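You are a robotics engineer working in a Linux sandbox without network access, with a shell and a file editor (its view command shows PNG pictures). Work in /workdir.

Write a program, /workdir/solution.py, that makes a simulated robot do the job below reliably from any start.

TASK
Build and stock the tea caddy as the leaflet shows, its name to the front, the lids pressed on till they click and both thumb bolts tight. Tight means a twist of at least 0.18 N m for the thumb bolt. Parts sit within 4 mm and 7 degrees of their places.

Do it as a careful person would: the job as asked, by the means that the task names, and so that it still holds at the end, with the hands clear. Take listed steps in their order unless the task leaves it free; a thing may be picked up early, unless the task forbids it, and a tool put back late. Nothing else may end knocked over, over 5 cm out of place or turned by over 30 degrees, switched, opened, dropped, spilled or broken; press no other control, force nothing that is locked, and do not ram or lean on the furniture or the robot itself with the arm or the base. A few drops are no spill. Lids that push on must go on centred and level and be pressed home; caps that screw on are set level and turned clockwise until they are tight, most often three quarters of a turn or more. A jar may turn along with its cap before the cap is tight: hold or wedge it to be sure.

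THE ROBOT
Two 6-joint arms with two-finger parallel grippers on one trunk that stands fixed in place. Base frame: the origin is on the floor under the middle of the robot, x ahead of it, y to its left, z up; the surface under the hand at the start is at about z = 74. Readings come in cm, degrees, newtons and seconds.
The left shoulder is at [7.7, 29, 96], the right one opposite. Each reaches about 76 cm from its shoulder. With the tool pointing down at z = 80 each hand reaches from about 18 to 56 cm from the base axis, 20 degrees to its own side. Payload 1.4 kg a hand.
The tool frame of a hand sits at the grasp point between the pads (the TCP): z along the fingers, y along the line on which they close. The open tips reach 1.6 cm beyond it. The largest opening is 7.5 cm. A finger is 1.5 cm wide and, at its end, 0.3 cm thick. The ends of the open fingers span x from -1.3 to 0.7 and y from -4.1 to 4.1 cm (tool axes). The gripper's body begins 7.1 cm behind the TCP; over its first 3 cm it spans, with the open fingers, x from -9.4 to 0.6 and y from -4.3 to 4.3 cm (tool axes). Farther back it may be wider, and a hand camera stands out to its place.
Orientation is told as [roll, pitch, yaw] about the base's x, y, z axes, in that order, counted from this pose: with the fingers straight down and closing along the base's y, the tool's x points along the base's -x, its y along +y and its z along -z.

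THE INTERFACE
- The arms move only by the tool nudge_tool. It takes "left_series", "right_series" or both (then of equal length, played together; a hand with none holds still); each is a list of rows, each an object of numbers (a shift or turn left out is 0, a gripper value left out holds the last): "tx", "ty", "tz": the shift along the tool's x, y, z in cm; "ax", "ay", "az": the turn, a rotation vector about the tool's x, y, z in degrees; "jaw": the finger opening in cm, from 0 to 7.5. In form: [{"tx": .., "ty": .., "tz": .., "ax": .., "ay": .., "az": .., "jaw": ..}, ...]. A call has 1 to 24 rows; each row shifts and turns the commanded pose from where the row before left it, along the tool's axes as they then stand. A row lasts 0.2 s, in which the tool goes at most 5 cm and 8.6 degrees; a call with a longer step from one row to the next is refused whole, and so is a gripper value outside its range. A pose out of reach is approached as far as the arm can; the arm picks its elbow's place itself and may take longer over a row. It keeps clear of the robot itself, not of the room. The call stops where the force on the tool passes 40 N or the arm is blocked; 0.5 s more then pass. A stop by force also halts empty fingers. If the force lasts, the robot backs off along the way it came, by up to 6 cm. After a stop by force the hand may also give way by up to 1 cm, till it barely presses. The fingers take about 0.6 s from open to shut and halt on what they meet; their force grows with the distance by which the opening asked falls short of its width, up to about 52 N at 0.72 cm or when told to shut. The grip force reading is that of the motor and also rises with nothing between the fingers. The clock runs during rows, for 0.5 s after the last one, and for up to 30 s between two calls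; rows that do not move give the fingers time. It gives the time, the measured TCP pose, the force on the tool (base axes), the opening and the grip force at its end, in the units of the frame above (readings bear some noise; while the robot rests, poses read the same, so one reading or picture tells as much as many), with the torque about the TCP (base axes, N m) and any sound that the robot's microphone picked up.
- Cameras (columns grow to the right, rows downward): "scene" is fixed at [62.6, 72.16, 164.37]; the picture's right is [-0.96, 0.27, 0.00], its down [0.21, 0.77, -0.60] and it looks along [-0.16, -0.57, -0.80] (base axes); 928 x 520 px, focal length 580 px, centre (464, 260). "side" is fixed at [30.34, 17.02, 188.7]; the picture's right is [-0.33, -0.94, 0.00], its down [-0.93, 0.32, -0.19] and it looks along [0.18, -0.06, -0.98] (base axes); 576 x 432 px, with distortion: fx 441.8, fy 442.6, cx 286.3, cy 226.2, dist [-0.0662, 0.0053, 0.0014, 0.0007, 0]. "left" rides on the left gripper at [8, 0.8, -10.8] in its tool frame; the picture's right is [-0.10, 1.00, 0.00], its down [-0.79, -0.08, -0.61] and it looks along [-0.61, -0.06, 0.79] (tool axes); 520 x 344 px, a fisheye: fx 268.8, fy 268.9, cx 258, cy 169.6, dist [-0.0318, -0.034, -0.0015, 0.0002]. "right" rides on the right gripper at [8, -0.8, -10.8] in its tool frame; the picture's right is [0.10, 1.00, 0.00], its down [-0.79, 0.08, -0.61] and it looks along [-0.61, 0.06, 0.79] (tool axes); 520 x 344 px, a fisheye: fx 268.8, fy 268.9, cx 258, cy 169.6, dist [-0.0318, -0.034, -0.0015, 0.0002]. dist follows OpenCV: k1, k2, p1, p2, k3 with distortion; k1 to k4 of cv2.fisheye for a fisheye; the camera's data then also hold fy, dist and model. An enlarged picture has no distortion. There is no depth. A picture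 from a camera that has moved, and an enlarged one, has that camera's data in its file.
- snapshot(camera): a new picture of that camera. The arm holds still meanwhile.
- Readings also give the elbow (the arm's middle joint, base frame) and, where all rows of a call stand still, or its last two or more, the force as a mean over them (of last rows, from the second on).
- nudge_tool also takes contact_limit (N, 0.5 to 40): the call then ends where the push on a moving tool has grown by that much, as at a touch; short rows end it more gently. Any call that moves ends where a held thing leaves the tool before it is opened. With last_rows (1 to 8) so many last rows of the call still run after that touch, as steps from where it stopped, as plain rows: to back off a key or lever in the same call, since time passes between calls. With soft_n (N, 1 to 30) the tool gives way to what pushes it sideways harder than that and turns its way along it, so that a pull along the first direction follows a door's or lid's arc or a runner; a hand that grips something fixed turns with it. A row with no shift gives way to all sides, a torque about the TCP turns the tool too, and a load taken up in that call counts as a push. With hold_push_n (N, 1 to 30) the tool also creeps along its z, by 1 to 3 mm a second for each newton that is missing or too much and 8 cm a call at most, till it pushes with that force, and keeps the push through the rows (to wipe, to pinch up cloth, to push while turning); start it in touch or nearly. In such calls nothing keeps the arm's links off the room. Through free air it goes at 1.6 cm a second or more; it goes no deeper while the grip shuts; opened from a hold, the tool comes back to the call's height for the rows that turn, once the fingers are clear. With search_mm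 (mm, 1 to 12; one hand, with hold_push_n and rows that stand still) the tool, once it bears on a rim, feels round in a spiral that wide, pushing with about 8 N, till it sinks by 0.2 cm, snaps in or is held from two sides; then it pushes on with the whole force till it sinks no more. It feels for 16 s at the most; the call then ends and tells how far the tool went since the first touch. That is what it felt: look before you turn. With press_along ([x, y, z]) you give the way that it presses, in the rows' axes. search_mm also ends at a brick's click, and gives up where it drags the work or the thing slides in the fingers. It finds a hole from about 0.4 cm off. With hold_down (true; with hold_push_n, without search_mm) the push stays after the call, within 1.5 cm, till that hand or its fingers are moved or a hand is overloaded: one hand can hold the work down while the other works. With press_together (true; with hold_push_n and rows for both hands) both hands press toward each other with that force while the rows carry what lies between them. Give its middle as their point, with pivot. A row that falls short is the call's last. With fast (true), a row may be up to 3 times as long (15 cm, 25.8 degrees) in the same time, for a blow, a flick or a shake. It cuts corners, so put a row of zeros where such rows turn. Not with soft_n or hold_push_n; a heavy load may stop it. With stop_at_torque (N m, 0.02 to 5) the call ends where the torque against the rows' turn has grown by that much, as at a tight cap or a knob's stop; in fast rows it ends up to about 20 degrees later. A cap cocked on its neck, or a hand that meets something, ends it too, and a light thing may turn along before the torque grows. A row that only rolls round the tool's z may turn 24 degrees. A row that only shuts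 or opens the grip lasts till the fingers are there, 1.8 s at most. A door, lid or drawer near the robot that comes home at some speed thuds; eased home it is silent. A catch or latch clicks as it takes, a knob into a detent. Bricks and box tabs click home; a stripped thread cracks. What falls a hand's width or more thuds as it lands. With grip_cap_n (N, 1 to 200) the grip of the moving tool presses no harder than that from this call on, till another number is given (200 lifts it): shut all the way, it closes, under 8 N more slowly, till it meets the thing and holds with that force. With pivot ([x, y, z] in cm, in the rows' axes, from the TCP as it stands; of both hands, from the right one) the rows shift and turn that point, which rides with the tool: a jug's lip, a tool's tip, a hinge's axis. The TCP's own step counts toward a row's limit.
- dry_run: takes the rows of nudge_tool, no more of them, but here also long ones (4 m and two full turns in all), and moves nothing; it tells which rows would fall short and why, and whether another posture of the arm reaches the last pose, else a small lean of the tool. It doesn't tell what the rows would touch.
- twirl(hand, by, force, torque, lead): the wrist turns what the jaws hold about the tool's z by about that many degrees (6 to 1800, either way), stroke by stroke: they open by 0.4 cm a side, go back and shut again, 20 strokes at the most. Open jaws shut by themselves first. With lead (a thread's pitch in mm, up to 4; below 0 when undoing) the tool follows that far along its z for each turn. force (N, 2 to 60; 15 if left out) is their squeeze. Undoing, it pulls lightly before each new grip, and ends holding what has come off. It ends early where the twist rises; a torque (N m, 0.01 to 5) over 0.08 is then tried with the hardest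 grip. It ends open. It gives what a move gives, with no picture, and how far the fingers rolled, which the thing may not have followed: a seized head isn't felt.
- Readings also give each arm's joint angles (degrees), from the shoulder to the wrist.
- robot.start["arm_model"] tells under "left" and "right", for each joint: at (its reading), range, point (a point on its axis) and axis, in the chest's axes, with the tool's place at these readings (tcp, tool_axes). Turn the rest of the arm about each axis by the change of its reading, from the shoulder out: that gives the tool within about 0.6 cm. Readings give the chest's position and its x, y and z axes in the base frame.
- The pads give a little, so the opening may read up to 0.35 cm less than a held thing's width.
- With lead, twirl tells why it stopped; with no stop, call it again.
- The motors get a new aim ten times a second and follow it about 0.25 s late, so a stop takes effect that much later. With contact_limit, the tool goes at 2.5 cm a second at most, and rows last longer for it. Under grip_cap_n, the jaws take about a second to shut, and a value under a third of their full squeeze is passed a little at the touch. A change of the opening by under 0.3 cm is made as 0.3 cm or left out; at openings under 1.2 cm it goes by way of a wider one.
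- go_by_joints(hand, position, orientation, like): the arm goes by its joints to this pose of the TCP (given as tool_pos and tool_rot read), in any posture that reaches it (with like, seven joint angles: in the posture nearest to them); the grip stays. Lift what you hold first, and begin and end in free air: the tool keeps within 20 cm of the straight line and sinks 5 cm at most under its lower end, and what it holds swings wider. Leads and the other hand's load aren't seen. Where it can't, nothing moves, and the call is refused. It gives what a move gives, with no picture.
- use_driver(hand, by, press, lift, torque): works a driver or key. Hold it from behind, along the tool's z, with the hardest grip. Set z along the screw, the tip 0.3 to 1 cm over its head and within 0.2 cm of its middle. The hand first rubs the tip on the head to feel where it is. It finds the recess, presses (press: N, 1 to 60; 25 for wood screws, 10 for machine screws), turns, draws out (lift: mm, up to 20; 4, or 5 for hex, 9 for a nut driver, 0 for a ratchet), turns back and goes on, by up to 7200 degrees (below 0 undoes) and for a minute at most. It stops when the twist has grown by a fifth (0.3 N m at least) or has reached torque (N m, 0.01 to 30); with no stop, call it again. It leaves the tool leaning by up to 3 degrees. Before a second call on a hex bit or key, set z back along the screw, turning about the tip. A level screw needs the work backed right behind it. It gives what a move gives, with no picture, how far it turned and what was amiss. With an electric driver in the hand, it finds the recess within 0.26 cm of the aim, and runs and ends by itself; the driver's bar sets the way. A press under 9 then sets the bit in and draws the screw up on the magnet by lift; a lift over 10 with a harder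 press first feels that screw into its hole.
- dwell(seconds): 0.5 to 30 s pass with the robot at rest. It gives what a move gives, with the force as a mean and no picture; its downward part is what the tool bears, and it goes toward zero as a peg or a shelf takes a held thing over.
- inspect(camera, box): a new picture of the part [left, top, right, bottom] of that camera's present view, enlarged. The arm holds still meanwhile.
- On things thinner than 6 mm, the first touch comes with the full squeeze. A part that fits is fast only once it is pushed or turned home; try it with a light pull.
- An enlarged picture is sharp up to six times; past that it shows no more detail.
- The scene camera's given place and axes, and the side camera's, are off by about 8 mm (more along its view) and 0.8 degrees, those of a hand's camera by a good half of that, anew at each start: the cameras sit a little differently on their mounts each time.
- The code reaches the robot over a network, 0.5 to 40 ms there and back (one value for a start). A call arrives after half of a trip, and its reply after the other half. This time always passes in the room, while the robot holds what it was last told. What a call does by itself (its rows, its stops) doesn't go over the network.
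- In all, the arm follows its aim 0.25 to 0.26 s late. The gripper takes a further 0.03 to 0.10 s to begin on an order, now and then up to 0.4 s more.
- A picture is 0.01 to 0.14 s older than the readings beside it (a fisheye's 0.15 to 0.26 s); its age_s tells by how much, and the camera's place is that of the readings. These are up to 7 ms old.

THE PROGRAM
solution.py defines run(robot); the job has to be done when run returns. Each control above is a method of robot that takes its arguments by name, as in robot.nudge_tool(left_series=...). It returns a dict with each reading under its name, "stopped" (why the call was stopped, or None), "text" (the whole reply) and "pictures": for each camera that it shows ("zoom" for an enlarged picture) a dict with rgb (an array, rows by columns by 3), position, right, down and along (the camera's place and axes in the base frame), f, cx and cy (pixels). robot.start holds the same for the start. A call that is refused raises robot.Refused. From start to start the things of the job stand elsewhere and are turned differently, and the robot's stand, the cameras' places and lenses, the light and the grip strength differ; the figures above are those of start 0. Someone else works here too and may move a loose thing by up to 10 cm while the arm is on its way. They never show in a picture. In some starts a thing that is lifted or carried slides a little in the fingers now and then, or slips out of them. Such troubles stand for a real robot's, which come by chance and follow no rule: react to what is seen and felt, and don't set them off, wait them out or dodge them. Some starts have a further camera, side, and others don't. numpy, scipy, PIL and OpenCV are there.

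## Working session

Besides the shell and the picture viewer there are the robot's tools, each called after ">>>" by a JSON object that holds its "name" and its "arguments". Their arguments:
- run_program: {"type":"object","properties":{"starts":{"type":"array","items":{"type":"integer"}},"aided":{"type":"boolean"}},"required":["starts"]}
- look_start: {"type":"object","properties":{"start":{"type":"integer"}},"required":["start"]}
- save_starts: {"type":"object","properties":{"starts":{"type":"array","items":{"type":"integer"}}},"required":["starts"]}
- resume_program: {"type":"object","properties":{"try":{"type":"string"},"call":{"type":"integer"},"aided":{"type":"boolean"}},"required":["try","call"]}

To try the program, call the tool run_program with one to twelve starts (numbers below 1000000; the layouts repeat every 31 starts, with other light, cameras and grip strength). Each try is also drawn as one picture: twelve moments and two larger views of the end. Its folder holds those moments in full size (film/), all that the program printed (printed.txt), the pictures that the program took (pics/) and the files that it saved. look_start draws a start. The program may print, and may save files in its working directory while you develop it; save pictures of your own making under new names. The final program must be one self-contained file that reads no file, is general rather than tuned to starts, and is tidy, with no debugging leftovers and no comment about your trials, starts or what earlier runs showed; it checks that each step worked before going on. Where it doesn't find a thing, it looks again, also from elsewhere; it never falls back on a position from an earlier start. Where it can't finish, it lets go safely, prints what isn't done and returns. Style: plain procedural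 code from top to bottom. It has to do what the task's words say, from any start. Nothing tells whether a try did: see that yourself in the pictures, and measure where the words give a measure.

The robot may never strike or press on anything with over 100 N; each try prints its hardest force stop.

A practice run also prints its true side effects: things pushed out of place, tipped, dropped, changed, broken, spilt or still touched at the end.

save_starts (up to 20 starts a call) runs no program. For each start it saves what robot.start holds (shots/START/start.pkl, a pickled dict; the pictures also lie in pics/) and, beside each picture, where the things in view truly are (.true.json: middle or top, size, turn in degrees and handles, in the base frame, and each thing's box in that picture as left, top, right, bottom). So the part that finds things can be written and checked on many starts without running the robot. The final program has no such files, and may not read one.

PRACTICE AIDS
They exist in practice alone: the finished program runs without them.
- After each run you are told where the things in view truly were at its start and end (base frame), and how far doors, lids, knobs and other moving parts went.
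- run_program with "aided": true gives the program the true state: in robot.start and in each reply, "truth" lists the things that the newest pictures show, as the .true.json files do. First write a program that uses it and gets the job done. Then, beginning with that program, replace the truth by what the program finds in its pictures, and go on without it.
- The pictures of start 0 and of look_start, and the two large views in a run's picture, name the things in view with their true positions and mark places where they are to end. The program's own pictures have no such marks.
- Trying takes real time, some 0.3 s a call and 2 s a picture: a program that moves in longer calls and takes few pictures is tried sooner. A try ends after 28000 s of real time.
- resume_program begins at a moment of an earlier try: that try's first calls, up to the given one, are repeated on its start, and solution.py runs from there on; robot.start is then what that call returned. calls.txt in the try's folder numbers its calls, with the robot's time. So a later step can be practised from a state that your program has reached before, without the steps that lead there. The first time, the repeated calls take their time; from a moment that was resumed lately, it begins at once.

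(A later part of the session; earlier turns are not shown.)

```bash
cd /workdir && cat src/a_head.py src/e_motion.py
```

```text
"""Builds and stocks the tea caddy.

Every part is tracked by fitting the edges of its model to the pictures. One filter holds the poses of the parts
together with the errors of the arms and cameras, so each picture also calibrates the robot. Units: cm and degrees.
"""
import functools
import itertools
import operator

import cv2
import numpy as np
from scipy.spatial import ConvexHull
from scipy.spatial.transform import Rotation

TABLE = 74.0
UP = np.array([0.0, 0.0, 1.0])
SIDE = {"left": 1, "right": -1}
OTHER = {"left": "right", "right": "left"}
FIRST = operator.itemgetter(0)
STATE = {}


# ---------------------------------------------------------------- geometry

def rot(v):
    return cv2.Rodrigues(np.radians(np.array(v, float)))[0]


def rvec(R):
    return Rotation.from_matrix(R).as_rotvec(degrees=True)


def frame(p=(0, 0, 0), R=np.eye(3)):
    T = np.eye(4)
    T[:3, :3], T[:3, 3] = R, p
    return T


def inv(T):
    return frame(-T[:3, :3].T @ T[:3, 3], T[:3, :3].T)


def spin(yaw, p=(0, 0, 0)):
    return frame(p, rot([0, 0, yaw]))


def raised(T, height, way=UP):
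    return frame(height * way) @ T


def screw(x):
    return frame(x[:3], rot(x[3:]))


def between(A, B):
    """The shift and turn from A to B, in A's axes."""
    D = inv(A) @ B
    return np.r_[D[:3, 3], rvec(D[:3, :3])]


def adjoint(T):
    """Turns a small motion in T's own axes into one in the axes that T is given in."""
    (x, y, z), A = np.radians(T[:3, 3]), np.zeros((6, 6))
    A[:3, :3] = A[3:, 3:] = T[:3, :3]
    A[:3, 3:] = np.array([[0, -z, y], [z, 0, -x], [-y, x, 0]]) @ T[:3, :3]
    return A


def carry(T, P):
    return np.asarray(P, float) @ T[:3, :3].T + T[:3, 3]


def norm(v):
    return np.sqrt(np.einsum("...i,...i", v, v))


def unit(v):
    return v / np.maximum(norm(v), 1e-9)[..., None]


def wrap(angle, period=360):
    return (angle + period / 2) % period - period / 2


def heading(v):
    return np.degrees(np.arctan2(v[1], v[0]))


def lean(T):
    return np.degrees(np.arccos(np.clip(T[2, 2], -1, 1)))


def tool(p, yaw=0, tilt=0, roll=0):
    """A tool pose: fingers down, then tilted forward about the closing line, then turned."""
    return frame(p, rot([0, 0, yaw]) @ rot([0, -tilt, 0]) @ rot([roll, 0, 0]) @ np.diag([-1, 1, -1]))


def tool_angles(T):
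    yaw, pitch, roll = Rotation.from_matrix(T[:3, :3] @ np.diag([-1, 1, -1])).as_euler("ZYX", degrees=True)
    return yaw, -pitch, roll


# ---------------------------------------------------------------- arm kinematics

FOOT = np.array([6.0, 30.0, 96.0])
UPPER_ARM, FOREARM, WRIST, ELBOW_KINK = 26.4, 25.225, 7.4, 13.77
WRIST_TO_TCP = np.array([4.4, 0.0, 16.63])
LOWEST = np.array([-100.0, -60, 17, -87, 3, -117])
HIGHEST = np.array([120.0, 116, 160, 87, 177, 117])


def mirror(T, side):
    M = np.diag([1, SIDE[side], 1, 1])
    return M @ T @ M


def linkage(q):
    """The left arm's shoulder, elbow and two wrist points, and the tool's pose, for these joint angles."""
    turn, pitch, sway, roll = np.radians([-q[0], 90 - q[1] - q[2] - q[3], q[4] - 90, q[5]])
    out, across = np.array([np.cos(turn), np.sin(turn), 0]), np.array([-np.sin(turn), np.cos(turn), 0])
    slopes = np.r_[0, np.radians([90 - q[1], 90 + ELBOW_KINK - q[1] - q[2]]), pitch][:, None]
    ways = out * np.cos(slopes) + UP * np.sin(slopes)
    points = FOOT + np.cumsum(ways * [[2], [UPPER_ARM], [FOREARM], [WRIST]], axis=0)
    z = ways[3] * np.cos(sway) + across * np.sin(sway)
    x, y = out * np.sin(pitch) - UP * np.cos(pitch), across * np.cos(sway) - ways[3] * np.sin(sway)
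    R = np.array([x * np.cos(roll) - y * np.sin(roll), x * np.sin(roll) + y * np.cos(roll), z]).T
    return points, frame(points[3] + R @ WRIST_TO_TCP, R)


def forward(q, side):
    return mirror(linkage(q)[1], side)


def inverse(T, side):
    T = mirror(T, side)
    x, z = T[:3, 0], T[:3, 2]
    wrist = T[:3, 3] - T[:3, :3] @ WRIST_TO_TCP - FOOT
    turn = np.arctan2(wrist[1], wrist[0])
    out, across = np.array([np.cos(turn), np.sin(turn), 0]), np.array([-np.sin(turn), np.cos(turn), 0])
    pitch, sway = np.arctan2(z[2], z @ out), np.arcsin(np.clip(z @ across, -1, 1))
    u, v = wrist @ out - 2 - WRIST * np.cos(pitch), wrist[2] - WRIST * np.sin(pitch)
    bend = np.arccos(np.clip((u * u + v * v - UPPER_ARM ** 2 - FOREARM ** 2) / (2 * UPPER_ARM * FOREARM), -1, 1))
    rise = np.arctan2(v, u) + np.arctan2(FOREARM * np.sin(bend), UPPER_ARM + FOREARM * np.cos(bend))
    x0 = out * np.sin(pitch) - UP * np.cos(pitch)
    y0 = across * np.cos(sway) - (out * np.cos(pitch) + UP * np.sin(pitch)) * np.sin(sway)
    q = np.degrees([-turn, -rise, bend, rise - bend - pitch, sway, np.arctan2(-x @ y0, x @ x0)])
    return wrap(q + [0, 90, ELBOW_KINK, -ELBOW_KINK, 90, 0])


def gravity_load(q):
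    """About how hard the arm's weight bends each joint."""
    upper, fore, pitch, sway = np.radians(
        [90 - q[1], 90 + ELBOW_KINK - q[1] - q[2], 90 - q[1] - q[2] - q[3], q[4] - 90])
    wrist = (1 + np.cos(sway)) / 2 * np.cos(pitch)
    elbow = 0.6 * np.cos(fore) + wrist / 4
    return np.array([0, np.cos(upper) + elbow, elbow, wrist, np.sin(sway) * np.sin(pitch), 0])


def footing(side, errors):
    foot = frame(FOOT * [1, SIDE[side], 1])
    return foot @ screw(errors[12:18]) @ inv(foot)


def true_pose(side, q, errors):
    """Where the tool really is at these readings, given joint offsets, sag, and errors of the foot and the tool."""
    bent = q + errors[:6] + errors[6:12] * gravity_load(q)
    return footing(side, errors) @ forward(bent, side) @ screw(errors[18:])


def joints_for(hand, T):
    """The joint readings at which the hand is really at T."""
    side, errors = hand["side"], hand["on"]["errors"]
    q = bent = inverse(inv(footing(side, errors)) @ T @ inv(screw(errors[18:]) @ hand["local"]), side)
    for _ in range(3):
        q = bent - errors[:6] - errors[6:12] * gravity_load(q)
    return q


def joint_room(q):
    return min((q - LOWEST).min(), (HIGHEST - q).min())


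# ---------------------------------------------------------------- moving the arms

# How far each joint's command has to lead before friction lets the joint follow.
FRICTION = np.array([0.22, 0.85, 0.52, 0.35, 0.36, 0.3])


class Dropped(Exception):
    """The held thing has left the fingers."""


def grips(hand, thing):
    """Whether the fingers stand as far apart as the thing is wide where they are to hold it."""
    return max(hand["width"] - 0.5, 0.08) < hand["opening"] < hand["width"] + (0.8 if thing["kind"] == "tray" else 0.4)


def nudge(hand, rows, **options):
    """Plays rows on one hand. False if the arm was stopped or fell short."""
    reply = call("nudge_tool", **{hand["side"] + "_series": rows}, **options)
    stopped = reply["stopped"] or "out of reach" in reply["text"]
    if stopped or "hold_push_n" in options:
        hand.update(aim=hand["on"]["read"], adrift=True)
    if hand["holds"] and not grips(hand, hand["holds"]):
        raise Dropped
    return not stopped


def rows_through(start, poses, pace):
    rows = []
    for pose in poses:
        step = between(start, pose)
        count = int(max(1, np.ceil(norm(step[:3]) / 4.9), np.ceil(norm(step[3:]) / 8.4 / pace)))
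        for i in range(count):
            shift = rot(step[3:] * i / count).T @ step[:3]
            rows.append(dict(zip(("tx", "ty", "tz", "ax", "ay", "az"), map(float, np.r_[shift, step[3:]] / count))))
        start = pose
    return rows


def send(hand, poses, jaw=None, **options):
    """Commands the poses, a row each. False if the arm was stopped or fell short."""
    rows = rows_through(hand["aim"], poses, 3 if options.get("fast") else 1)
    if jaw is not None:
        rows[0]["jaw"] = float(np.clip(jaw, 0, 7.5))
    hand["aim"] = poses[-1]
    return all(nudge(hand, rows[first:first + 24], **options) for first in range(0, len(rows), 24))


def drive(hand, path, touching=False, jaw=None, repeats=2, **options):
    """Takes the hand through these true poses, leading each joint by its friction. False if it doesn't get there.

    Unless it is touching something, where the joints come to rest also tells where the command really lies.
    """
    side, arm = hand["side"], hand["on"]
    q = start = arm["q"]
    way, poses = np.zeros(6), []
    for T in path:
        target = joints_for(hand, T)
        # Where the elbow can't stretch any farther, the hand is to fall short rather than sink.
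        target = np.clip(target + max(LOWEST[2] - target[2], 0) * np.array([0, -0.5, 1, -0.5, 0, 0]), LOWEST, HIGHEST)
        moving = np.abs(target - q) > 0.08
        way, q = np.where(moving, np.sign(target - q), way), np.where(moving, target, q)
        poses.append(forward(np.clip(q + way * FRICTION, LOWEST - 0.9, HIGHEST + 0.9), side))
    if not send(hand, poses + poses[-1:], jaw, **options):
        return False
    if touching:
        return True
    miss = (forward(q, side) - arm["read"])[:3, 3]
    far = norm(miss) > 0.9
    if far and unit(miss) @ STATE["reply"][side + "_ft_force"] < -9:
        return False
    trust = 0.9 if far or hand["adrift"] else 0.7 if norm(q - start) > 15 else 0.45
    hand.update(aim=forward(inverse(hand["aim"], side) + trust * (arm["q"] - q), side), adrift=far)
    if far and repeats:
        return drive(hand, line(hand["T"], path[-1]), repeats=repeats - 1)
    return norm((hand["T"] - path[-1])[:3, 3]) < 1.5


def line(A, B, step=1.0, turn=4.0):
    """Poses on the straight way from A to B."""
    motion = between(A, B)
    count = int(max(1, np.ceil(norm(motion[:3]) / step), np.ceil(norm(motion[3:]) / turn)))
    return [A @ screw(motion * (i + 1) / count) for i in range(count)]


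def settle(hand, T, points=((0, 0, 0),), within=0.08, tries=4):
    """Corrects the hand till these points (in its frame) are where they would be with the hand at T.

    False if something keeps it from there.
    """
    for _ in range(tries):
        if norm((carry(hand["T"], points) - carry(T, points)) * [1, 1, 0.4]).max() < within:
            break
        if not drive(hand, line(hand["T"], T)):
            return False
    return True


def press(hand, force, rows=3, **options):
    """Pushes straight down with this force."""
    nudge(hand, [{"tz": 0.0}] * rows, hold_push_n=force, press_along=(-hand["T"][2, :3]).tolist(), **options)


def set_jaw(hand, opening, **options):
    send(hand, [hand["aim"]], opening, **options)


def swing(hand, A, B, step=3.5):
    """Poses from A to B on an arc round the arm's foot, easing in and out."""
    foot, ends = FOOT * [1, SIDE[hand["side"]], 0], []
    for T in (A, B):
        out, (yaw, tilt, roll) = T[:3, 3] - foot, tool_angles(T)
        ends.append(np.array([norm(out[:2]), heading(out), out[2], wrap(yaw - heading(out)), tilt, roll]))
    change = ends[1] - ends[0]
    length = norm([change[0], np.radians(change[1]) * max(ends[0][0], ends[1][0]), change[2]])
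    count = int(max(length / step, norm([change[1] + change[3], change[4], change[5]]) / 6.5)) + 3
    speed = np.minimum(np.minimum(np.arange(count), np.arange(count)[::-1]) + 0.6, 2)
    poses = []
    for part in np.cumsum(speed) / speed.sum():
        radius, turn, z, yaw, tilt, roll = ends[0] + part * change
        poses.append(tool(foot + rot([0, 0, turn]) @ [radius, 0, z], turn + yaw, tilt, roll))
    return poses


def by_joints(hand, A, B):
    """Poses from A to B with all joints turning evenly."""
    a, b = joints_for(hand, A), joints_for(hand, B)
    return [true_pose(hand["side"], q, hand["on"]["errors"]) for q in np.linspace(a, b, int(norm(b - a) / 5) + 2)[1:]]
```

```bash
cd /workdir && cat src/g_plan.py src/h_look.py
```

```text
# ---------------------------------------------------------------- planning grips and routes

# For each part: its width between the fingers, how low on it the fingertips go, and the places along it to hold.
GRIPS = {"long divider": (0.5, 1.1, (0, -3, 3, -6, 6, -9, 9)), "short divider": (0.5, 1.1, (-2.6, 2.6, -3.4, 3.4)),
         "lid": (1.8, 1.3, (0,)), "post": (2.2, 7.2, (0,)), "bar": (3.4, 0.45, (0, -3, 3, -6, 6)),
         "bolt": (2.6, BOLT_LENGTH + 0.2, (0,)), **{kind: (5.1, 3.1, (0, -1.2)) for kind in CARTONS},
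         **{kind: (5.1, 5.4, (0,)) for kind in TINS + ("beaker",)}, "tray": (1.1, FLOOR + 0.5, (0,))}
# Where a square grip has no room: how far aside, aslant and askew the hand may come, for the fingers to right the part.
ODD_GRIPS = {"bar": [(0.7 * i, -slant * i, 0) for slant in (0, 6, 11) for i in (-1, 1)],
             **{kind: [(0, 0, skew) for skew in (-10, 10, -18, 18)] for kind in CARTONS}}
# For parts that have fallen over: their width, the axis along which the fingers close, how far the fingertips go past
# the places to hold, and these places, which leave the top free.
LYING_GRIPS = {"long divider": (2.8, 2, 0.12, [(x, 0, 1.4) for x in (-3.5, 3.5, -8.5, 8.5)]),
               "short divider": (2.8, 2, 0.12, [(x, 0, 1.4) for x in (-3.5, 3.5)]),
               "bar": (2.0, 2, 0.85, [(x, 0, 1) for x in (-3, 3)]), "post": (2.2, 1, 0.7, [(0, 0, 2.5), (0, 0, 4.5)]),
               "bolt": (0.5, 1, 0.6, [(0, 0, 7.5)]), "lid": (5.1, 1, 0.5, [(0, 0, 0.8)]),
               **{kind: (5.1, 1, 0.85, [(0, 0, 2.0)]) for kind in TINS + ("beaker",)}}
PAD = np.array([-0.2, 0, 0.8])
HOVER, ARM_RADIUS = 0.7, 3.3
MEETING = (42, 0, 99)
SIGHT_LINE = np.c_[np.linspace((8, 0, -10.8), (1.5, 0, 1.5), 12), np.full(12, 0.5)]


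def grip_pose(tilt, along, tips):
    """The hand's pose in a part's frame."""
    G = tool((along, 0, 0), 0, tilt) @ frame(-PAD)
    return raised(G, tips - carry(G, [p for s in FINGER[:4] for p in finger_section(s, 0, 1)])[:, 2].min())


def is_stock(thing):
    return thing["kind"] in CARTONS + TINS + ("beaker",)


def wide_opening(width):
    return min(width + 2.4, 7.5)


def loose_opening(width):
    return max(width + 0.6, 1.6)


def grip_depth(thing):
    """How far the fingertips go down past a standing thing's top."""
    return thing["shape"]["high"][2] - GRIPS[thing["kind"]][1]


@functools.lru_cache(64)
def gripper_points(opening):
    """Points on the gripper, each with the room that it needs round it."""
    points = []
    for z in np.r_[1.65:-3.2:-0.45, -3.2:-6.4:-1.0]:
        back, front, thick = [np.interp(-z, [-s[0] for s in FINGER], [s[i] for s in FINGER]) for i in (1, 2, 3)]
        room = 0.08 + 0.06 * (1.65 - z)
        for part in np.linspace(0, 1, int((front - back) / (0.4 + room)) + 2):
            points += [(back + part * (front - back), sign * (opening / 2 + y), z, room)
                       for sign in (-1, 1) for y in (0, 0.3 + part * (thick - 0.3))]
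    points += [(x, y, z, 1.0) for x in np.linspace(-9.4, 0.6, 7) for y in np.linspace(-4.3, 4.3, 6) for z in (-7.1, -9)]
    points += [(x, y, z, 2.4) for x, z in ((8, -10.8), (8, -12.5), (4, -12.5)) for y in (-0.8, 0.8)]
    return np.array(points + [(-4.4, 0, -14, 4.8), (-4.4, 0, -18, 5.5)])


def clearance(poses, points, scene):
    """The least room, up to 2.5 cm, between the points (carried through the poses) and the table or the things."""
    P, room = np.vstack([carry(T, points[:, :3]) for T in poses]), np.tile(points[:, 3], len(poses))
    least = min(2.5, (P[:, 2] - TABLE - room).min())
    for thing in scene:
        Q, model = carry(inv(thing["T"]), P), thing["shape"]
        near = np.maximum(model["low"] - Q, Q - model["high"]).max(1) - room < least
        for solid in model["solids"] if near.any() else ():
            gap = (Q[near] @ solid["normals"].T - solid["limits"]).max(1)
            if solid["radius"]:
                gap = np.maximum(gap, norm(Q[near, :2] - solid["centre"]) - solid["radius"])
            least = min(least, (gap - room[near]).min())
    return least


def strain(hand, T):
    """How awkward a pose is for the arm; infinite if it is out of reach or nearly so."""
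    q = joints_for(hand, T)
    room = np.minimum(q - LOWEST, HIGHEST - q) * [1, 1, 0.45, 1, 1, 1]
    return (4 / room ** 1.5).sum() * 3 + abs(q[5]) / 300 if room.min() > 3 else np.inf


def arm_line(hand, T):
    """Points along an arm, from its shoulder to its fingertips, with the hand at T: a row for each link."""
    points = np.r_[linkage(joints_for(hand, T))[0] * [1, SIDE[hand["side"]], 1], [T[:3, 3]]]
    return np.linspace(points[:-1], points[1:], 8, axis=1)


def stance(hand, poses, rise, opening, scene, way=UP):
    """The best of these hand poses to come down on from rise above (or from another way), with its cost."""
    options = [(strain(hand, T), T) for T in poses]
    options = [(max(cost, strain(hand, raised(T, rise, way))), T) for cost, T in options if cost < np.inf]
    points, best = gripper_points(opening), (np.inf, None)
    for cost, T in sorted(options, key=FIRST):
        if cost >= best[0]:
            break
        # The arm shuns the plate by its readings, which differ from where it really is.
        shunned = dict(PLATE, T=T @ inv(forward(joints_for(hand, T), hand["side"])))
        if (clearance([raised(T, 2, way)], SIGHT_LINE, [PLATE]) > 0
                and clearance([raised(T, step, way) for step in (0, 1, 2.5, rise)], points, scene + [shunned]) > 0):
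            room = clearance([np.eye(4)], np.c_[arm_line(hand, T)[1:3].reshape(-1, 3), [ARM_RADIUS] * 16], scene)
            cost += max(0, 1.5 - room) if room > 0 else np.inf
            cost += 0.6 * max(0, 1 - clearance([raised(T, 2, way)], points, scene))
            cost += max(0, 0.7 - clearance([T], points[points[:, 2] < -3], [PLATE, shunned]))
            best = min(best, (cost, T), key=FIRST)
    return best


def seat_pose(seat):
    return seat["on"]["T"] @ seat["local"] if seat["on"] else seat["local"]


def alike(thing, T):
    """The poses that come to the same for this thing."""
    return [T @ spin(turn) for turn in range(0, 360, thing["shape"]["symmetry"] or 15)]


def nearby(T, but):
    return [thing for thing in known(but) if np.min(norm(corners_of(thing) - T[:3, 3])) < 34]


def pick_stance(hand, thing, T, sunk, G):
    return stance(hand, [pose @ G for pose in alike(thing, T)], max(sunk, grip_depth(thing)) + 1.5,
                  wide_opening(GRIPS[thing["kind"]][0]), nearby(T, [thing]) + [dict(T=T, shape=thing["shape"])])


def place_stance(hand, thing, T, sunk, G):
    """Like stance, but it may let go of a part a little early where the fingers have no room; gives that too."""
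    for early in (0, 0.6, 1.2, 1.7) if sunk > 2 and is_stock(thing) else (0,):
        cost, H = stance(hand, [raised(pose, early) @ G for pose in alike(thing, T)], sunk + HOVER + 1 - early,
                         loose_opening(GRIPS[thing["kind"]][0]), nearby(T, [thing]))
        if H is not None:
            return cost + 0.5 * early, H, early
    return np.inf, None, 0


def like_failed(H, failed):
    """What a hand's pose costs for being like those of moves that have failed."""
    return sum(np.exp(-norm(between(H, move["H"]) / np.repeat([3, 15], 3))) for move in failed)


def new_move(cost, hand, thing, T, H, end):
    """A move: the hand is to grip the thing (then at T) at H, coming from its top, and to let go at end."""
    return dict(cost=cost, hand=hand, thing=thing, H=H, G=inv(T) @ H, end=end, way=UP,
                width=GRIPS[thing["kind"]][0], depth=grip_depth(thing))


def plan_move(thing, start, end, failed=()):
    """The cheapest way to take a thing in one go from start to end, each a (pose, depth)."""
    width, tips, places = GRIPS[thing["kind"]]
    best = dict(cost=np.inf)
    grips = sorted((abs(tilt - 10) / 35 + abs(along) / (2 if width > 5 else 9), tilt, along)
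                   for tilt in range(-30, 70, 5) for along in places)
    for (cost, tilt, along), hand in itertools.product(grips, STATE["hands"].values()):
        foot = FOOT * [1, SIDE[hand["side"]], 1]
        if cost >= best["cost"] or max(norm((T[:3, 3] - foot)[:2]) for T, _ in (start, end)) > 74 + abs(along):
            continue
        G, placing = grip_pose(tilt, along, tips), None
        for aside, slant, skew in [(0, 0, 0)] + ODD_GRIPS.get(thing["kind"], []):
            odd = frame((0, aside, tips + 0.045 * abs(slant)), rot([slant, 0, skew])) @ frame(-tips * UP)
            total = cost + abs(aside) / 4 + abs(slant) / 20 + abs(skew) / 15
            taking, H = pick_stance(hand, thing, *start, odd @ G) if total < best["cost"] else (np.inf, None)
            if total + taking < best["cost"]:
                placing = placing or place_stance(hand, thing, *end, G)
                total += taking + placing[0] + like_failed(H, failed)
                if total < best["cost"]:
                    best = new_move(total, hand, thing, start[0], H, placing[1])
    return best


def plan_hand_over(giver, thing, G, seats, failed=()):
    """How the other hand can take over a thing held at G, from its top, for the first of these seats that it can fill.

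    The move also has the seat, and the pose in which the giver offers the thing.
    """
    taker, (width, tips, places) = STATE["hands"][OTHER[giver["side"]]], GRIPS[thing["kind"]]
    offers = [tool(MEETING, yaw, tilt, roll) for yaw, tilt, roll in itertools.product(
        range(-120, 121, 20), range(-60, 76, 22), range(-75, 76, 25))]
    offers = [(strain(giver, H) + lean(H @ inv(G)) / 50, H) for H in offers]
    offers = sorted((offer for offer in offers if offer[0] < np.inf), key=FIRST)[:60:2]
    body, best = gripper_points(7.5)[gripper_points(7.5)[:, 2] < -5], dict(cost=np.inf)
    for seat in seats:
        grips = []
        for tilt, along in itertools.product(range(-20, 55, 10), places):
            grip = grip_pose(tilt, along, tips)
            cost, end, _ = place_stance(taker, thing, seat_pose(seat), seat["sunk"], grip)
            grips += [(cost + abs(tilt - 10) / 35 + abs(along) / 9, grip, end)] if cost < np.inf else []
        for (offering, offer), (placing, grip, end) in itertools.product(offers, sorted(grips, key=FIRST)[:10]):
            if offering + placing < best["cost"]:
                T = offer @ inv(G)
                scene = arm_bodies(dict(giver, T=offer, on=dict(q=joints_for(giver, offer)),
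                                        shape=gripper_shape(LYING_GRIPS[thing["kind"]][0] + 1)))
                cost, H = stance(taker, [pose @ grip for pose in alike(thing, T)], grip_depth(thing) + 4,
                                 wide_opening(width), scene, T[:3, 2])
                if H is not None:
                    cost += offering + placing + 2.5 - clearance([H], body, scene) + 3 * like_failed(H, failed)
                    move = dict(new_move(cost, taker, thing, T, H, end), way=T[:3, 2], offer=offer, seat=seat)
                    best = min(best, move, key=lambda move: move["cost"])
        if best["cost"] < np.inf:
            break
    return best


def plan_fetch(thing, seats, failed):
    """How to pick up a thing that has fallen over, so that the other hand can take it for one of these seats."""
    width, axis, past, places = LYING_GRIPS[thing["kind"]]
    across, scene, options = thing["T"][:3, axis], nearby(thing["T"], [thing]), []
    along = unit(np.cross(across, UP))
    for hand, place, flip in itertools.product(STATE["hands"].values(), places, (0, 180)):
        T, stances = frame(carry(thing["T"], place), np.c_[along, across, np.cross(along, across)]), []
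        for skew, roll, tilt in itertools.product((0, -15, 15), (0, -20, 20) if is_stock(thing) else (0,),
                                                  range(-20, 60, 10)):
            H = T @ spin(flip + skew) @ frame(R=rot([roll, 0, 0])) @ grip_pose(tilt, 0, -past)
            cost = abs(tilt - 10) / 35 + abs(skew) / 10 + abs(roll) / 25 + like_failed(H, failed)
            stances.append((cost + stance(hand, [H], 5, wide_opening(width), scene)[0], hand, H))
        options += [option for option in [min(stances, key=FIRST)] if option[0] < np.inf]
    best = dict(cost=np.inf)
    for cost, hand, H in sorted(options, key=FIRST)[:4]:
        onward = plan_hand_over(hand, thing, inv(thing["T"]) @ H, seats)
        if onward["cost"] < np.inf:
            cost += onward["cost"] / 2 + (onward["seat"] is not seats[0])
            move = dict(new_move(cost, hand, thing, thing["T"], H, onward["offer"]), seat=onward["seat"], choices=seats,
                        width=width, depth=corners_of(thing)[:, 2].max() - H[2, 3] + 1.5)
            best = min(best, move, key=lambda move: move["cost"])
    return best


def free_spots(thing):
    """Free places on the table to put a thing down for the other hand, the handiest first."""
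    others = known([thing])
    spots = np.array([(x, y, TABLE) for x in np.arange(STATE["front"] + 3.5, things_of("tray")[0]["T"][0, 3] + 6, 2)
                      for y in np.arange(-36, 37, 2)])
    room = np.full(len(spots), 9.0)
    for other in others:
        Q, model = carry(inv(other["T"]), spots), other["shape"]
        room = np.minimum(room, norm((Q - np.clip(Q, model["low"], model["high"]))[:, :2]))
    far = np.maximum(*[norm((spots - FOOT * [1, sign, 1])[:, :2]) for sign in (-1, 1)])
    merit = room - 0.8 * np.maximum(far - 46, 0) - np.maximum(28 - spots[:, 0], 0)
    merit[room < thing["shape"]["high"][0] + 2.2] = -np.inf
    chosen = []
    while len(chosen) < 6 and merit.max() > -np.inf:
        chosen.append(spots[merit.argmax()])
        merit[norm(spots - chosen[-1]) < 5] = -np.inf
    return chosen


def within_reach(hand, T, most_x=np.inf):
    """The pose drawn in toward the arm's foot as far as it has to be."""
    inward = unit((FOOT * [1, SIDE[hand["side"]], 1] - T[:3, 3]) * [1, 1, 0])
    for pull in range(30):
        drawn = frame(pull * inward) @ T
        if drawn[0, 3] < most_x and joint_room(joints_for(hand, drawn)) > 2:
            return drawn
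    return T


def route(hand, goal):
    """The lowest way to the goal that is clear: up, round in front of the leaflet, and down."""
    held, start = hand["holds"], hand["T"]
    points = gripper_points(hand["opening"])
    if held:
        load = surface(held["shape"], 0.3)
        points = np.r_[points, np.c_[carry(held["local"], load[:, :3]), load[:, 3]]]
    scene = known(with_riders(held) if held else ()) + [STATE["hands"][OTHER[hand["side"]]], PLATE]
    tray = things_of("tray")[0]
    most_x = tray["T"][0, 3] + 9 if tray["known"] else np.inf
    best = (-np.inf, None)
    for way, height in itertools.product((swing, by_joints), np.arange(min(start[2, 3], goal[2, 3]), 114, 2)):
        if best[0] > (1.3 if way is swing else 0.5):
            break
        above = [raised(T, max(0, height - T[2, 3])) for T in (start, goal)]
        ends = [within_reach(hand, T) for T in above]
        inner = [within_reach(hand, T, most_x) for T in ends]
        across = (line(ends[0], inner[0], 3) + [within_reach(hand, T, most_x) for T in way(hand, *inner)]
                  + line(inner[1], ends[1], 3))
        up, down = line(start, ends[0], 2) + ends[:1], ends[1:] + line(ends[1], goal, 2)
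        if min(joint_room(joints_for(hand, T)) for T in across) > 0:
            room = min(clearance(ends[:1] + across, points, scene), clearance(up + down, points, scene) + 1.6)
            best = max(best, (room, up + across + down), key=FIRST)
    return best[1]


# ---------------------------------------------------------------- looking round

# Poses of the left hand (mirrored for the right) from which its camera overlooks the table: place, yaw, tilt.
LOOKOUTS = (((22, 44, 104), 15, 15), ((30, 36, 102), -50, 33), ((33, 17, 98), -15, 5), ((38, 38, 96), 20, 15))
SEARCH_ORDER = ("tray", "bar", "long rack", "short rack", "stand", "creamer", "cocoa", "beaker", "black tea",
                "green tea", "camomile", "coffee", "sugar", "lid", "post", "long divider", "short divider", "bolt")


def lookout(hand, number):
    (x, y, z), yaw, tilt = LOOKOUTS[number]
    return tool((x, y * SIDE[hand["side"]], z), yaw * SIDE[hand["side"]], tilt)


def travel(hand, goal, jaw=None):
    hand["parked"] = None
    path = route(hand, goal)
    return path is not None and drive(hand, path, jaw=jaw)


def missing(kinds=SEARCH_ORDER):
    return [thing for kind in kinds for thing in things_of(kind)
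            if thing["on"] is None and (thing["lost"] or not thing["known"])]


def search(views):
    """Fits the known things to new views, and looks in them for the things that are missing."""
    tray = things_of("tray")[0]
    if not tray["known"] and not find(tray, views):
        return
    views = [view for view in views if register(view)]
    for thing in missing():
        find(thing, views)


def fixed_views():
    return [take_view(name) for name in STATE["cameras"] if name not in SIDE]


def survey(kinds=SEARCH_ORDER, least=1):
    """Looks over the table from the lookouts (at least so many) till no thing of these kinds is missing."""
    hands = [hand for hand in STATE["hands"].values() if not hand["holds"]]
    for count in range(2 * len(LOOKOUTS)):
        views = []
        for hand in hands:
            travel(hand, frame((0, 0, -3 * (count // len(LOOKOUTS)))) @ lookout(hand, count % len(LOOKOUTS)), 7.5)
        for hand in hands:
            camera = STATE["cameras"][hand["side"]]
            earlier = camera["whole"]
            views.append(take_view(hand["side"]))
            if not camera.get("calibrated"):
                camera["calibrated"] = calibrate_camera(hand, [earlier, views[-1]]) > 0.65
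        search(views + (fixed_views() if count < 2 else []))
        if count + 1 >= least and not missing(kinds):
            return True
    return False


def relocate(kinds):
    """Looks for lost things of these kinds, first with the cameras where they are. True if none is left missing."""
    if missing(kinds):
        search([take_view(name) for name in STATE["cameras"]])
    return not missing(kinds) or survey(kinds)


def park(hand, goals=()):
    """Takes a hand out of the other's way to its goals; if there is room, to where its camera watches the tray."""
    mine, other = arm_line(hand, lookout(hand, 1)).reshape(-1, 1, 1, 3), STATE["hands"][OTHER[hand["side"]]]
    number = 1 if all(norm(mine - arm_line(other, raised(T, 6))).min() > 17 for T in goals) else 0
    if hand["parked"] != number and travel(hand, lookout(hand, number), 7.5):
        hand["parked"] = number
        search([take_view(hand["side"])])


def side_views(hand, focus):
    """Enlarged pictures of these points from the two other cameras that see most of them."""
    scene, ranked = whole_scene(), []
    for name, camera in STATE["cameras"].items():
        eye = camera["T"][:3, 3]
        if name != hand["side"] and camera["placed"] and (name not in SIDE or STATE["hands"][name]["parked"] == 1):
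            depth, owner = cast(scene, eye, unit(focus - eye))[:2]
            open_view = (depth > norm(focus - eye) - 4) & in_picture(camera["whole"], project(camera["whole"], focus))
            open_view &= np.array(["rows" in scene[k] and scene[k]["kind"] != "hand" or k < 0 for k in owner])
            if open_view.mean() > 0.3:
                ranked.append((open_view.mean() + 0.1 * (name in SIDE), name, focus[open_view]))
    views = [take_view(name, shown) for _, name, shown in sorted(ranked, key=lambda option: -option[0])[:2]]
    return [view for view in views if view]


def focus_on(thing):
    """Points that fill the room round what shows of a thing; of a held one, round its lower part."""
    corners = corners_of(thing, 1.0)
    focus = corners[0] + np.random.default_rng(0).random((80, 3)) @ (corners[[4, 2, 1]] - corners[0])
    if is_held(thing):
        focus[:, 2] = np.minimum(focus[:, 2], thing["T"][2, 3] + 5) - 1
    else:
        focus[:, 2] = np.maximum(focus[:, 2], thing["T"][2, 3] + thing["sunk"])
    return focus


def look(hand, thing, doubts, about=None, from_side=False, base=None, jolted=False):
    """Measures a thing (with its base, if given) in new pictures, and gives how well it is borne out.

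    Of two doubts about its pose, the wider one is believed only if the pictures then fit well and clearly better;
    more readily if the thing was jolted. A side view that does not agree is left out.
    """
    views, group = [take_view(hand["side"])], [member for member in with_riders(base or thing) if member["known"]]
    if from_side or edges(views[0], group, whole_scene())["weight"].sum() < 20:
        views += side_views(hand, focus_on(thing))
    views = [view for view in views if register(view, group) or view is views[0]]
    own = [member is thing for member in group].index(True)
    scene, before = whole_scene(), remember()
    while True:
        needed = likely = -1
        for doubt in doubts:
            loosen(group[0], doubt, about)
            seek(views, group, scene)
            tally = fit(views, group, scene)
            borne = min(support(tally), support(tally[:, :, own]) + 0.1 if tally[1, :, own, 0].sum() > 8 else 1)
            each = [support(tally[:, k]) if tally[1, k, :, 0].sum() > 3 else 1 for k in range(len(views))]
            score = (borne + min(borne, min(each) + 0.15)) / 2
            colour = colour_fit(views[0], group, whole_scene(group))[0]
            if score > needed and colour >= likely:
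                best, sides, after, likely = borne, each[1:], remember(), 0.7 * colour
                needed = max(score + 0.12, 0.58) if jolted else max(score + 0.2, 0.66)
            recall(before)
            if score > 0.64:
                break
        if min(sides, default=1) > 0.35:
            recall(after)
            return best
        views.pop(1 + int(np.argmin(sides)))
```

```bash
cd /workdir && cat src/i_handle.py
```

```text
# ---------------------------------------------------------------- picking up and putting down

def foot_points(thing):
    """The corners of a thing's underside, in its own frame; of a round thing, two points on its axis."""
    low, high = thing["shape"]["low"], thing["shape"]["high"]
    if not thing["shape"]["symmetry"]:
        return np.array([0 * UP, 2 * UP])
    return np.array([(x, y, 0) for x in (low[0], high[0]) for y in (low[1], high[1])])


def is_long(thing):
    """Whether a thing's ends may lie outside the close view of a hand's camera."""
    return thing["kind"] in ("bar", "long divider")


def play(thing, shift, turn, tip=0.0):
    """The doubt about a thing that may have shifted and turned a little."""
    turns = thing["shape"]["symmetry"] or has_fallen(thing)
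    return np.array([shift, shift, shift if tip else 0, tip, tip, turn if turns else 0])


def wobble(thing):
    """The doubt about a thing that stands in something; the racks let the dividers lean."""
    in_rack = thing["on"] is not None and thing["on"]["kind"].endswith("rack")
    return play(thing, 0.05, 0.3, 0.5) + [0, 0, 0, 4 * in_rack, 0, 0]


def sight(hand, thing):
    """Measures a thing that the hand has come to. False if it isn't where it was."""
    base, before, T = base_of(thing), remember(), thing["T"]
    for rider in with_riders(base)[1:]:
        if rider is thing or base["kind"] != "tray":
            loosen(rider, wobble(rider))
    doubts, about = [play(base, 0.2, 1), play(base, 2, 10)], frame(middle_of(base))
    if look(hand, thing, doubts, about, is_long(thing) or has_fallen(thing), base) > 0.48:
        return norm(between(T, thing["T"]) / np.repeat([1.5, 10], 3)) < 1
    recall(before)
    if base is not thing and base["kind"] != "tray" and look(hand, base, doubts[:1], about, True) > 0.55:
        put(thing, thing["T"], None, play(thing, 0.3, 2))
    base_of(thing)["lost"] = True
    return False


def lies_as_believed(hand, thing):
    """Looks which end of a fallen thing is its top. If it is the other one, the filter is put right."""
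    T, model, scene = thing["T"], thing["shape"], whole_scene([thing])
    middle, upward = frame(model["middle"]), np.eye(3)[np.abs(T[2, :3]).argmax()]
    turned = T @ middle @ frame(R=rot(180 * upward)) @ inv(middle)
    P, lead = carry(T, np.random.default_rng(0).uniform(model["low"], model["high"], (1500, 3))), 0
    for view in [take_view(hand["side"])] + side_views(hand, focus_on(thing)):
        register(view)
        eye, uv = view["camera"]["T"][:3, 3], project(view, P)
        like = [likeness(sample(view["image"], uv[None])[0], render([dict(T=pose, shape=model)] + scene, eye,
                                                                    unit(P - eye))[0]) for pose in (T, turned)]
        lead += np.nansum((like[1] - like[0]) * in_picture(view, uv)) / len(P)
    if lead < 0.003 or thing["kind"] == "post":
        return True
    put(thing, turned, None, play(thing, 0.3, 2, 2))
    return False


def take_hold(hand, thing):
    """Shuts the fingers on a thing, which then rides with the hand. False if they don't close on it."""
    set_jaw(hand, 0, grip_cap_n=30 if is_stock(thing) else 200)
    if not grips(hand, thing):
        return False
    if thing["on"]:
        loosen(base_of(thing), sliding(0.15, 0.5))
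    # The fingers square the thing up and centre it between them.
    local = inv(hand["T"]) @ thing["T"]
    if thing["shape"]["symmetry"]:
        across = local[:3, np.abs(local[1, :3]).argmax()]
        turn = np.cross(across * np.sign(across[1]), [0, 1, 0])
    else:
        turn = np.cross(local[:3, 2], unit(local[:3, 2] * [1, 0, 1]))
    local = frame(PAD, rot(np.degrees(turn))) @ frame(-PAD) @ local
    off_centre = carry(local, thing["shape"]["middle"])[1]
    local[1, 3] -= off_centre - np.sign(off_centre) * TRAY_WALL * (thing["kind"] == "tray")
    put(thing, hand["T"] @ local, hand, np.array([0.15, 0.1, 0.15, 0.7, 1.2, 0.7]), hand["T"] @ frame(PAD))
    hand["holds"], thing["lost"] = thing, False
    return True


def put_in(thing, seat):
    put(thing, seat_pose(seat), seat["on"], play(thing, 0.05, 0.4))
    thing["sunk"] = seat["sunk"]


def let_go(hand, seat):
    """Opens the fingers a little, draws them off and looks whether the thing sits in the seat."""
    thing, hand["holds"] = hand["holds"], None
    set_jaw(hand, loose_opening(hand["width"]))
    put_in(thing, seat)
    drive(hand, line(hand["T"], raised(hand["T"], grip_depth(thing) + 2)))
    return is_seated(hand, thing, seat)


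def is_seated(hand, thing, seat):
    """Looks whether a thing that should be in this seat is there."""
    doubts = [play(thing, 0.07, 0.5, 0.7), play(thing, 0.6, 6, 6.0)] if seat["sunk"] else [play(thing, 0.3, 3)]
    borne = look(hand, thing, doubts, None, is_long(thing), jolted=not is_stock(thing))
    seated = borne > (0.28 if is_stock(thing) else 0.35) and max(off_seat(thing, seat)) < 0.35
    if seated and seat["sunk"]:
        put_in(thing, seat)
    return seated or not seat["sunk"]


def measure_held(hand, slip, from_side, jolted=False):
    """Measures how the held thing sits in the fingers, and where the things round it are."""
    thing = hand["holds"]
    doubts = [slip * np.array([0.2, 0.04, 0.2, 0.4, 2.5, 0.4]), np.array([0.8, 0.1, 0.8, 1, 8, 1])]
    return look(hand, thing, doubts, hand["T"] @ frame(PAD), from_side or is_long(thing), jolted=jolted)


def reach(move):
    """Comes down on a thing as planned and takes hold of it. False if that fails."""
    hand, thing, G, way, depth = (move[name] for name in ("hand", "thing", "G", "way", "depth"))
    hand["width"], opening = move["width"], wide_opening(move["width"])
    for height in (depth + 6, depth + 1):
        above = within_reach(hand, raised(thing["T"] @ G, height, way))
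        moved = travel(hand, above, opening) if height > depth + 1 else drive(hand, line(hand["T"], above))
        if not (moved and sight(hand, thing)):
            return False
    if has_fallen(thing) and not lies_as_believed(hand, thing):
        return False
    H = thing["T"] @ G
    settle(hand, raised(H, depth + 0.6, way), within=0.15, tries=2)
    drive(hand, line(raised(H, depth + 0.6, way), H, 0.7))
    settle(hand, H, within=0.15, tries=3)
    if norm(between(H, hand["T"])[:3]) < 0.45:
        if has_fallen(thing) and LYING_GRIPS[thing["kind"]][2] < 0.3:
            press(hand, 2, 2)
        if take_hold(hand, thing):
            return True
    set_jaw(hand, opening)
    drive(hand, line(hand["T"], raised(H, depth + 1, way)))
    return False


def pick(move):
    """Picks a thing up as planned, and lifts it clear."""
    hand, thing = move["hand"], move["thing"]
    park(STATE["hands"][OTHER[hand["side"]]], [move["H"], move["end"]])
    if base_of(thing)["lost"] or norm(between(thing["T"] @ move["G"], move["H"])[:3]) > 2 or not reach(move):
        return False
    rise = thing["sunk"] + 1.5 + np.clip(TABLE - corners_of(thing)[:, 2].min(), 0, 4)
    drive(hand, line(hand["T"], within_reach(hand, raised(hand["T"], rise)), 0.7))
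    measure_held(hand, 1, False)
    return True


def hand_over(giver, seats):
    """Passes a thing that was picked up lying to the other hand. Gives the seat that it can go to, or None."""
    thing, failed = giver["holds"], []
    for _ in range(4):
        move = plan_hand_over(giver, thing, inv(thing["local"]), seats, failed)
        if move["cost"] == np.inf:
            break
        park(move["hand"], [move["offer"]])
        arrived = travel(giver, move["offer"])
        measure_held(giver, 2, False, True)
        if arrived and reach(move):
            giver["holds"] = None
            set_jaw(giver, wide_opening(giver["width"]))
            drive(giver, line(giver["T"], giver["T"] @ frame((0, 0, -8))))
            park(giver, [move["end"]])
            measure_held(move["hand"], 2, True, True)
            return move["seat"]
        failed.append(move)
    return None


def held_at(hand, seat, height):
    """The hand's pose that has the held thing so high over its seat."""
    return raised(seat_pose(seat), height) @ inv(hand["holds"]["local"])


def off_seat(thing, seat):
    """How far a thing's underside is off its seat: sideways, and up."""
    feet = foot_points(thing)
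    off = carry(thing["T"], feet) - carry(seat_pose(seat), feet)
    return norm(off[:, :2]).max(), off[:, 2].mean()


def click_home(hand):
    """Presses a lid till it is heard to snap in."""
    for force in (10, 18, 28):
        if "snap" not in STATE["heard"] and "click" not in STATE["heard"]:
            press(hand, force, 6)
    return "snap" in STATE["heard"] or "click" in STATE["heard"]


def touched(seat):
    """Allows for the push that a part may have given to what its seat is in."""
    if seat["on"]:
        loosen(base_of(seat["on"]), sliding(0.2, 0.7))


def insert(hand, seat, early):
    """Lines the held thing up over its seat and lets it down till it is early cm short of home."""
    thing, sunk = hand["holds"], seat["sunk"]
    feet, entered = foot_points(thing), max(sunk - 0.9, early)
    within = max(sunk - 0.45, entered + 0.35)
    for _ in range(5):
        for _ in range(3):
            free = settle(hand, held_at(hand, seat, sunk + 0.4), carry(thing["local"], feet), 0.07, 5)
            measure_held(hand, 0.3 if free else 1, sunk > 0, not free)
            if off_seat(thing, seat)[0] < (0.12 if sunk else 0.4):
                break
        if off_seat(thing, seat)[0] < 0.4:
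            STATE["heard"] = ""
            drive(hand, line(held_at(hand, seat, sunk + 0.4), held_at(hand, seat, entered), 0.35), True)
            if off_seat(thing, seat)[1] > within:
                press(hand, 8, search_mm=4)
                touched(seat)
                measure_held(hand, 1, True, True)
            aside, height = off_seat(thing, seat)
            if aside < 0.5 and -0.5 < height < within:
                home = held_at(hand, seat, early or -0.4)
                drive(hand, line(held_at(hand, seat, max(height, early)), home, 0.5), True)
                touched(seat)
                if click_home(hand) if thing["kind"] == "lid" and sunk else off_seat(thing, seat)[1] < early + 0.35:
                    return True
        drive(hand, line(hand["T"], raised(hand["T"], max(sunk + 1.2 - off_seat(thing, seat)[1], 0.5))))
        touched(seat)
        measure_held(hand, 1, True, True)
    return False


def carry_to(hand, seat):
    """Brings the held thing over a seat. Gives the seat turned as the thing will sit, and how early to let go."""
    thing = hand["holds"]
    for _ in range(3):
        _, H, early = place_stance(hand, thing, seat_pose(seat), seat["sunk"], inv(thing["local"]))
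        if H is None:
            break
        seat = dict(seat, local=seat["local"] @ inv(seat_pose(seat)) @ raised(H, -early) @ thing["local"])
        arrived = travel(hand, within_reach(hand, held_at(hand, seat, seat["sunk"] + 2.2)))
        measure_held(hand, 1, seat["sunk"] > 0, not arrived)
        if arrived and (seat["on"] is None or sight(hand, seat["on"])):
            return seat, early
        if seat["on"] and not relocate([base_of(seat["on"])["kind"]]):
            break
    return None, 0


def place(hand, seat):
    """Puts the held thing into a seat and looks whether it is in. If it won't go in, it stays in the hand."""
    seat, early = carry_to(hand, seat)
    return seat is not None and insert(hand, seat, early) and let_go(hand, seat)


def way_stations(thing, goal, seats):
    """Seats where a thing on its way to the goal can be left for a new grip."""
    kind = thing["kind"]
    if kind in ("long divider", "short divider", "bolt"):
        holder, places, sunk = HOLDERS[kind]
        spots = [seat for seat in seats if seat["kind"] == kind and seat is not goal]
        spots += [dict(on=things_of(holder)[0], local=local, sunk=sunk) for local in places if kind != "bolt"]
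        return [spot for spot in spots
                if all(norm((other["T"] - seat_pose(spot))[:2, 3]) > 1.5 for other in things_of(kind))]
    turn = heading(things_of("tray")[0]["T"][:, 0])
    return [dict(on=None, local=spin(turn, spot), sunk=0) for spot in free_spots(thing)]


def candidates(kind):
    return [thing for thing in known() if thing["kind"] == kind and not thing["done"] and not thing["lost"]]


def choose_move(seat, seats, failed):
    """The next move toward filling a seat, straight there or to a way station."""
    end, things = (seat_pose(seat), seat["sunk"]), candidates(seat["kind"])
    standing = [thing for thing in things if not has_fallen(thing)]
    moves = [dict(plan_move(thing, (thing["T"], thing["sunk"]), end, failed), seat=seat) for thing in standing]
    for thing in standing:
        for spot in way_stations(thing, seat, seats):
            stop, extra = (seat_pose(spot), spot["sunk"]), 1.2 if spot["sunk"] else 0.6
            if min(move["cost"] for move in moves) > 2.4:
                move = plan_move(thing, (thing["T"], thing["sunk"]), stop, failed)
                if move["cost"] < np.inf:
                    moves.append(dict(move, cost=move["cost"] + extra + plan_move(thing, stop, end)["cost"], seat=spot))
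    for thing in filter(has_fallen, things):
        if len(failed) > 1 or all(move["cost"] == np.inf for move in moves):
            moves.append(plan_fetch(thing, [seat] + way_stations(thing, seat, seats), failed))
    return min(moves, key=lambda move: move["cost"], default=dict(cost=np.inf))


def set_down(hand, origin):
    """Gets rid of a thing that would not go into its seat: back where it came from, or else onto the table."""
    thing = hand["holds"]
    for seat in [origin] + [dict(on=None, local=frame(spot), sunk=0) for spot in free_spots(thing)]:
        if hand["holds"]:
            place(hand, seat)


def find_dropped(hand, seats):
    """Looks where a thing has got to that slipped out: into one of these seats, or onto the table."""
    thing, hand["holds"] = hand["holds"], None
    T = thing["T"]
    set_jaw(hand, 7.5)
    drive(hand, line(hand["T"], within_reach(hand, raised(hand["T"], 4))))
    for seat in seats:
        if norm((seat_pose(seat) - T)[:2, 3]) < 3:
            pose = min(alike(thing, seat_pose(seat)), key=lambda pose: norm(between(pose, T)[3:]))
            put(thing, pose, seat["on"], play(thing, 0.1, 1))
            thing["sunk"] = seat["sunk"]
            if look(hand, thing, [play(thing, 0.15, 2, 0.5) + wobble(thing)], None, True) > 0.5:
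                return
    put(thing, spin(heading(T[:, 0]), (*T[:2, 3], TABLE)), None, sliding(3, 20))
    thing.update(sunk=0, lost=True)


def plan_drag(thing):
    """How to draw a thing in a little: the hand, its pose with the shut fingertips on the thing's top, and the shift.

    The stroke is too short to overturn a carton, and goes along its diagonal if it can.
    """
    hand = STATE["hands"]["left" if thing["T"][1, 3] > 0 else "right"]
    top, scene = np.r_[middle_of(thing)[:2], corners_of(thing)[:, 2].max()], known([thing])
    out = unit((top - FOOT * [1, SIDE[hand["side"]], 1]) * [1, 1, 0])
    shifts = [shift for shift in (rot([0, 0, aside]) @ out * -3.2 for aside in (0, 20, -20, 45, -45))
              if top[0] > STATE["front"] + 12
              and clearance([raised(frame(shift) @ thing["T"], 1)], surface(thing["shape"], 0.6), scene) > 0]
    shifts.sort(key=lambda shift: np.abs(shift @ thing["T"][:3, :3]).max() + shift @ out)
    for along, shift in itertools.product([0] if has_fallen(thing) else np.arange(1.6, -1.5, -0.4), shifts):
        poses = [tool(top + along * out, heading(out) + yaw, tilt) @ spin(roll) @ frame(-FINGER[0][0] * UP)
                 for yaw in (0, -12, 12) for tilt in range(30, 75, 5) for roll in (0, 45, -45, 75, -75)]
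        poses = [T for T in poses if stance(hand, [raised(frame(shift) @ T, -0.1)], 2, 0, scene)[1] is not None]
        H = stance(hand, poses, 2, 0, scene)[1]
        if H is not None:
            return hand, H, shift
    return None


def drag(thing):
    """Draws a flat-topped thing that can't be gripped toward the robot. False if no finger gets onto it."""
    plan = thing["shape"]["symmetry"] and (is_stock(thing) or has_fallen(thing)) and plan_drag(thing)
    if plan:
        hand, H, shift = plan
        start = middle_of(thing)
        park(STATE["hands"][OTHER[hand["side"]]], [H])
        if travel(hand, within_reach(hand, raised(H, 3)), 0) and sight(hand, thing):
            H = raised(frame(middle_of(thing) - start) @ H, -0.3)
            settle(hand, within_reach(hand, raised(H, 1.3)), within=0.2)
            drive(hand, line(hand["T"], H, 0.3) + line(H, frame(shift) @ H, 0.2), True)
            drive(hand, line(hand["T"], raised(hand["T"], 3)))
            put(thing, frame(shift / 2) @ thing["T"], None, sliding(1, 8), frame(middle_of(thing)))
            sight(hand, thing)
    return bool(plan)


def sits_in(thing, seat):
    """Whether a thing that has been put down is where the seat wants it."""
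    return not thing["lost"] and thing["on"] is seat["on"] and any(
        max(off_seat(thing, dict(seat, local=local))) < 0.35 for local in alike(thing, seat["local"]))


def carry_out(move):
    """Makes a move. Gives the seat that the thing has got into, or None."""
    thing, seat = move["thing"], move["seat"]
    origin = dict(on=thing["on"], local=thing["local"], sunk=thing["sunk"])
    try:
        if pick(move):
            seat = hand_over(move["hand"], move["choices"]) if "choices" in move else seat
            if seat and place(thing["on"], seat):
                return seat
            if is_held(thing):
                set_down(thing["on"], origin)
    except Dropped:
        find_dropped(thing["on"], [origin, move["seat"]])
        if thing["kind"] != "lid" and sits_in(thing, move["seat"]):
            return move["seat"]
    return None


def fill(seat, seats):
    """Brings a part of the right kind into the seat. False if that can't be done."""
    failed, kind = [], seat["kind"]
    for _ in range(30):
        relocate([kind, "tray"] + [HOLDERS[kind][0]] if kind in HOLDERS else [kind, "tray"])
        move = choose_move(seat, seats, failed)
        if any(move["cost"] > (4.5 if thing["T"][0, 3] > 72 else 99) and drag(thing) for thing in candidates(kind)):
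            continue
        if move["cost"] == np.inf or len(failed) > 8:
            return False
        reached = carry_out(move)
        if reached is seat:
            move["thing"]["done"] = True
            return True
        if is_held(move["thing"]):
            return False
        failed += [] if reached else [move]
    return False


def all_seats():
    """Where the parts go, in the leaflet's order: on what, in which pose there, and how deep that sits."""
    tray = things_of("tray")[0]
    rows = [("long divider", tray, frame((0, 0, FLOOR)), RIM - FLOOR)]
    rows += [("short divider", tray, spin(90, (x, 0, FLOOR)), RIM - FLOOR) for x in (-PITCH, 0, PITCH)]
    for y, kinds in ((-PITCH / 2, CARTONS), (PITCH / 2, TINS + ("beaker",))):
        rows += [(kind, tray, frame(((i - 1.5) * PITCH, y, FLOOR)), RIM - FLOOR) for i, kind in enumerate(kinds)]
    rows += [("lid", things_of(kind)[0], frame((0, 0, TIN_HEIGHT - 0.65)), 0.65) for kind in TINS]
    rows += [("post", tray, frame((x, 0, SOCKET_FLOOR)), RIM - SOCKET_FLOOR) for x in (-SOCKET, SOCKET)]
    rows += [("bar", tray, frame((0, 0, BAR_LEVEL)), BAR_RECESS)]
    rows += [("bolt", tray, frame((x, 0, THREAD_LEVEL)), BAR_LEVEL + BAR_HEIGHT - THREAD_LEVEL)
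             for x in (-SOCKET, SOCKET)]
    return [dict(kind=kind, on=on, local=local, sunk=sunk) for kind, on, local, sunk in rows]
```

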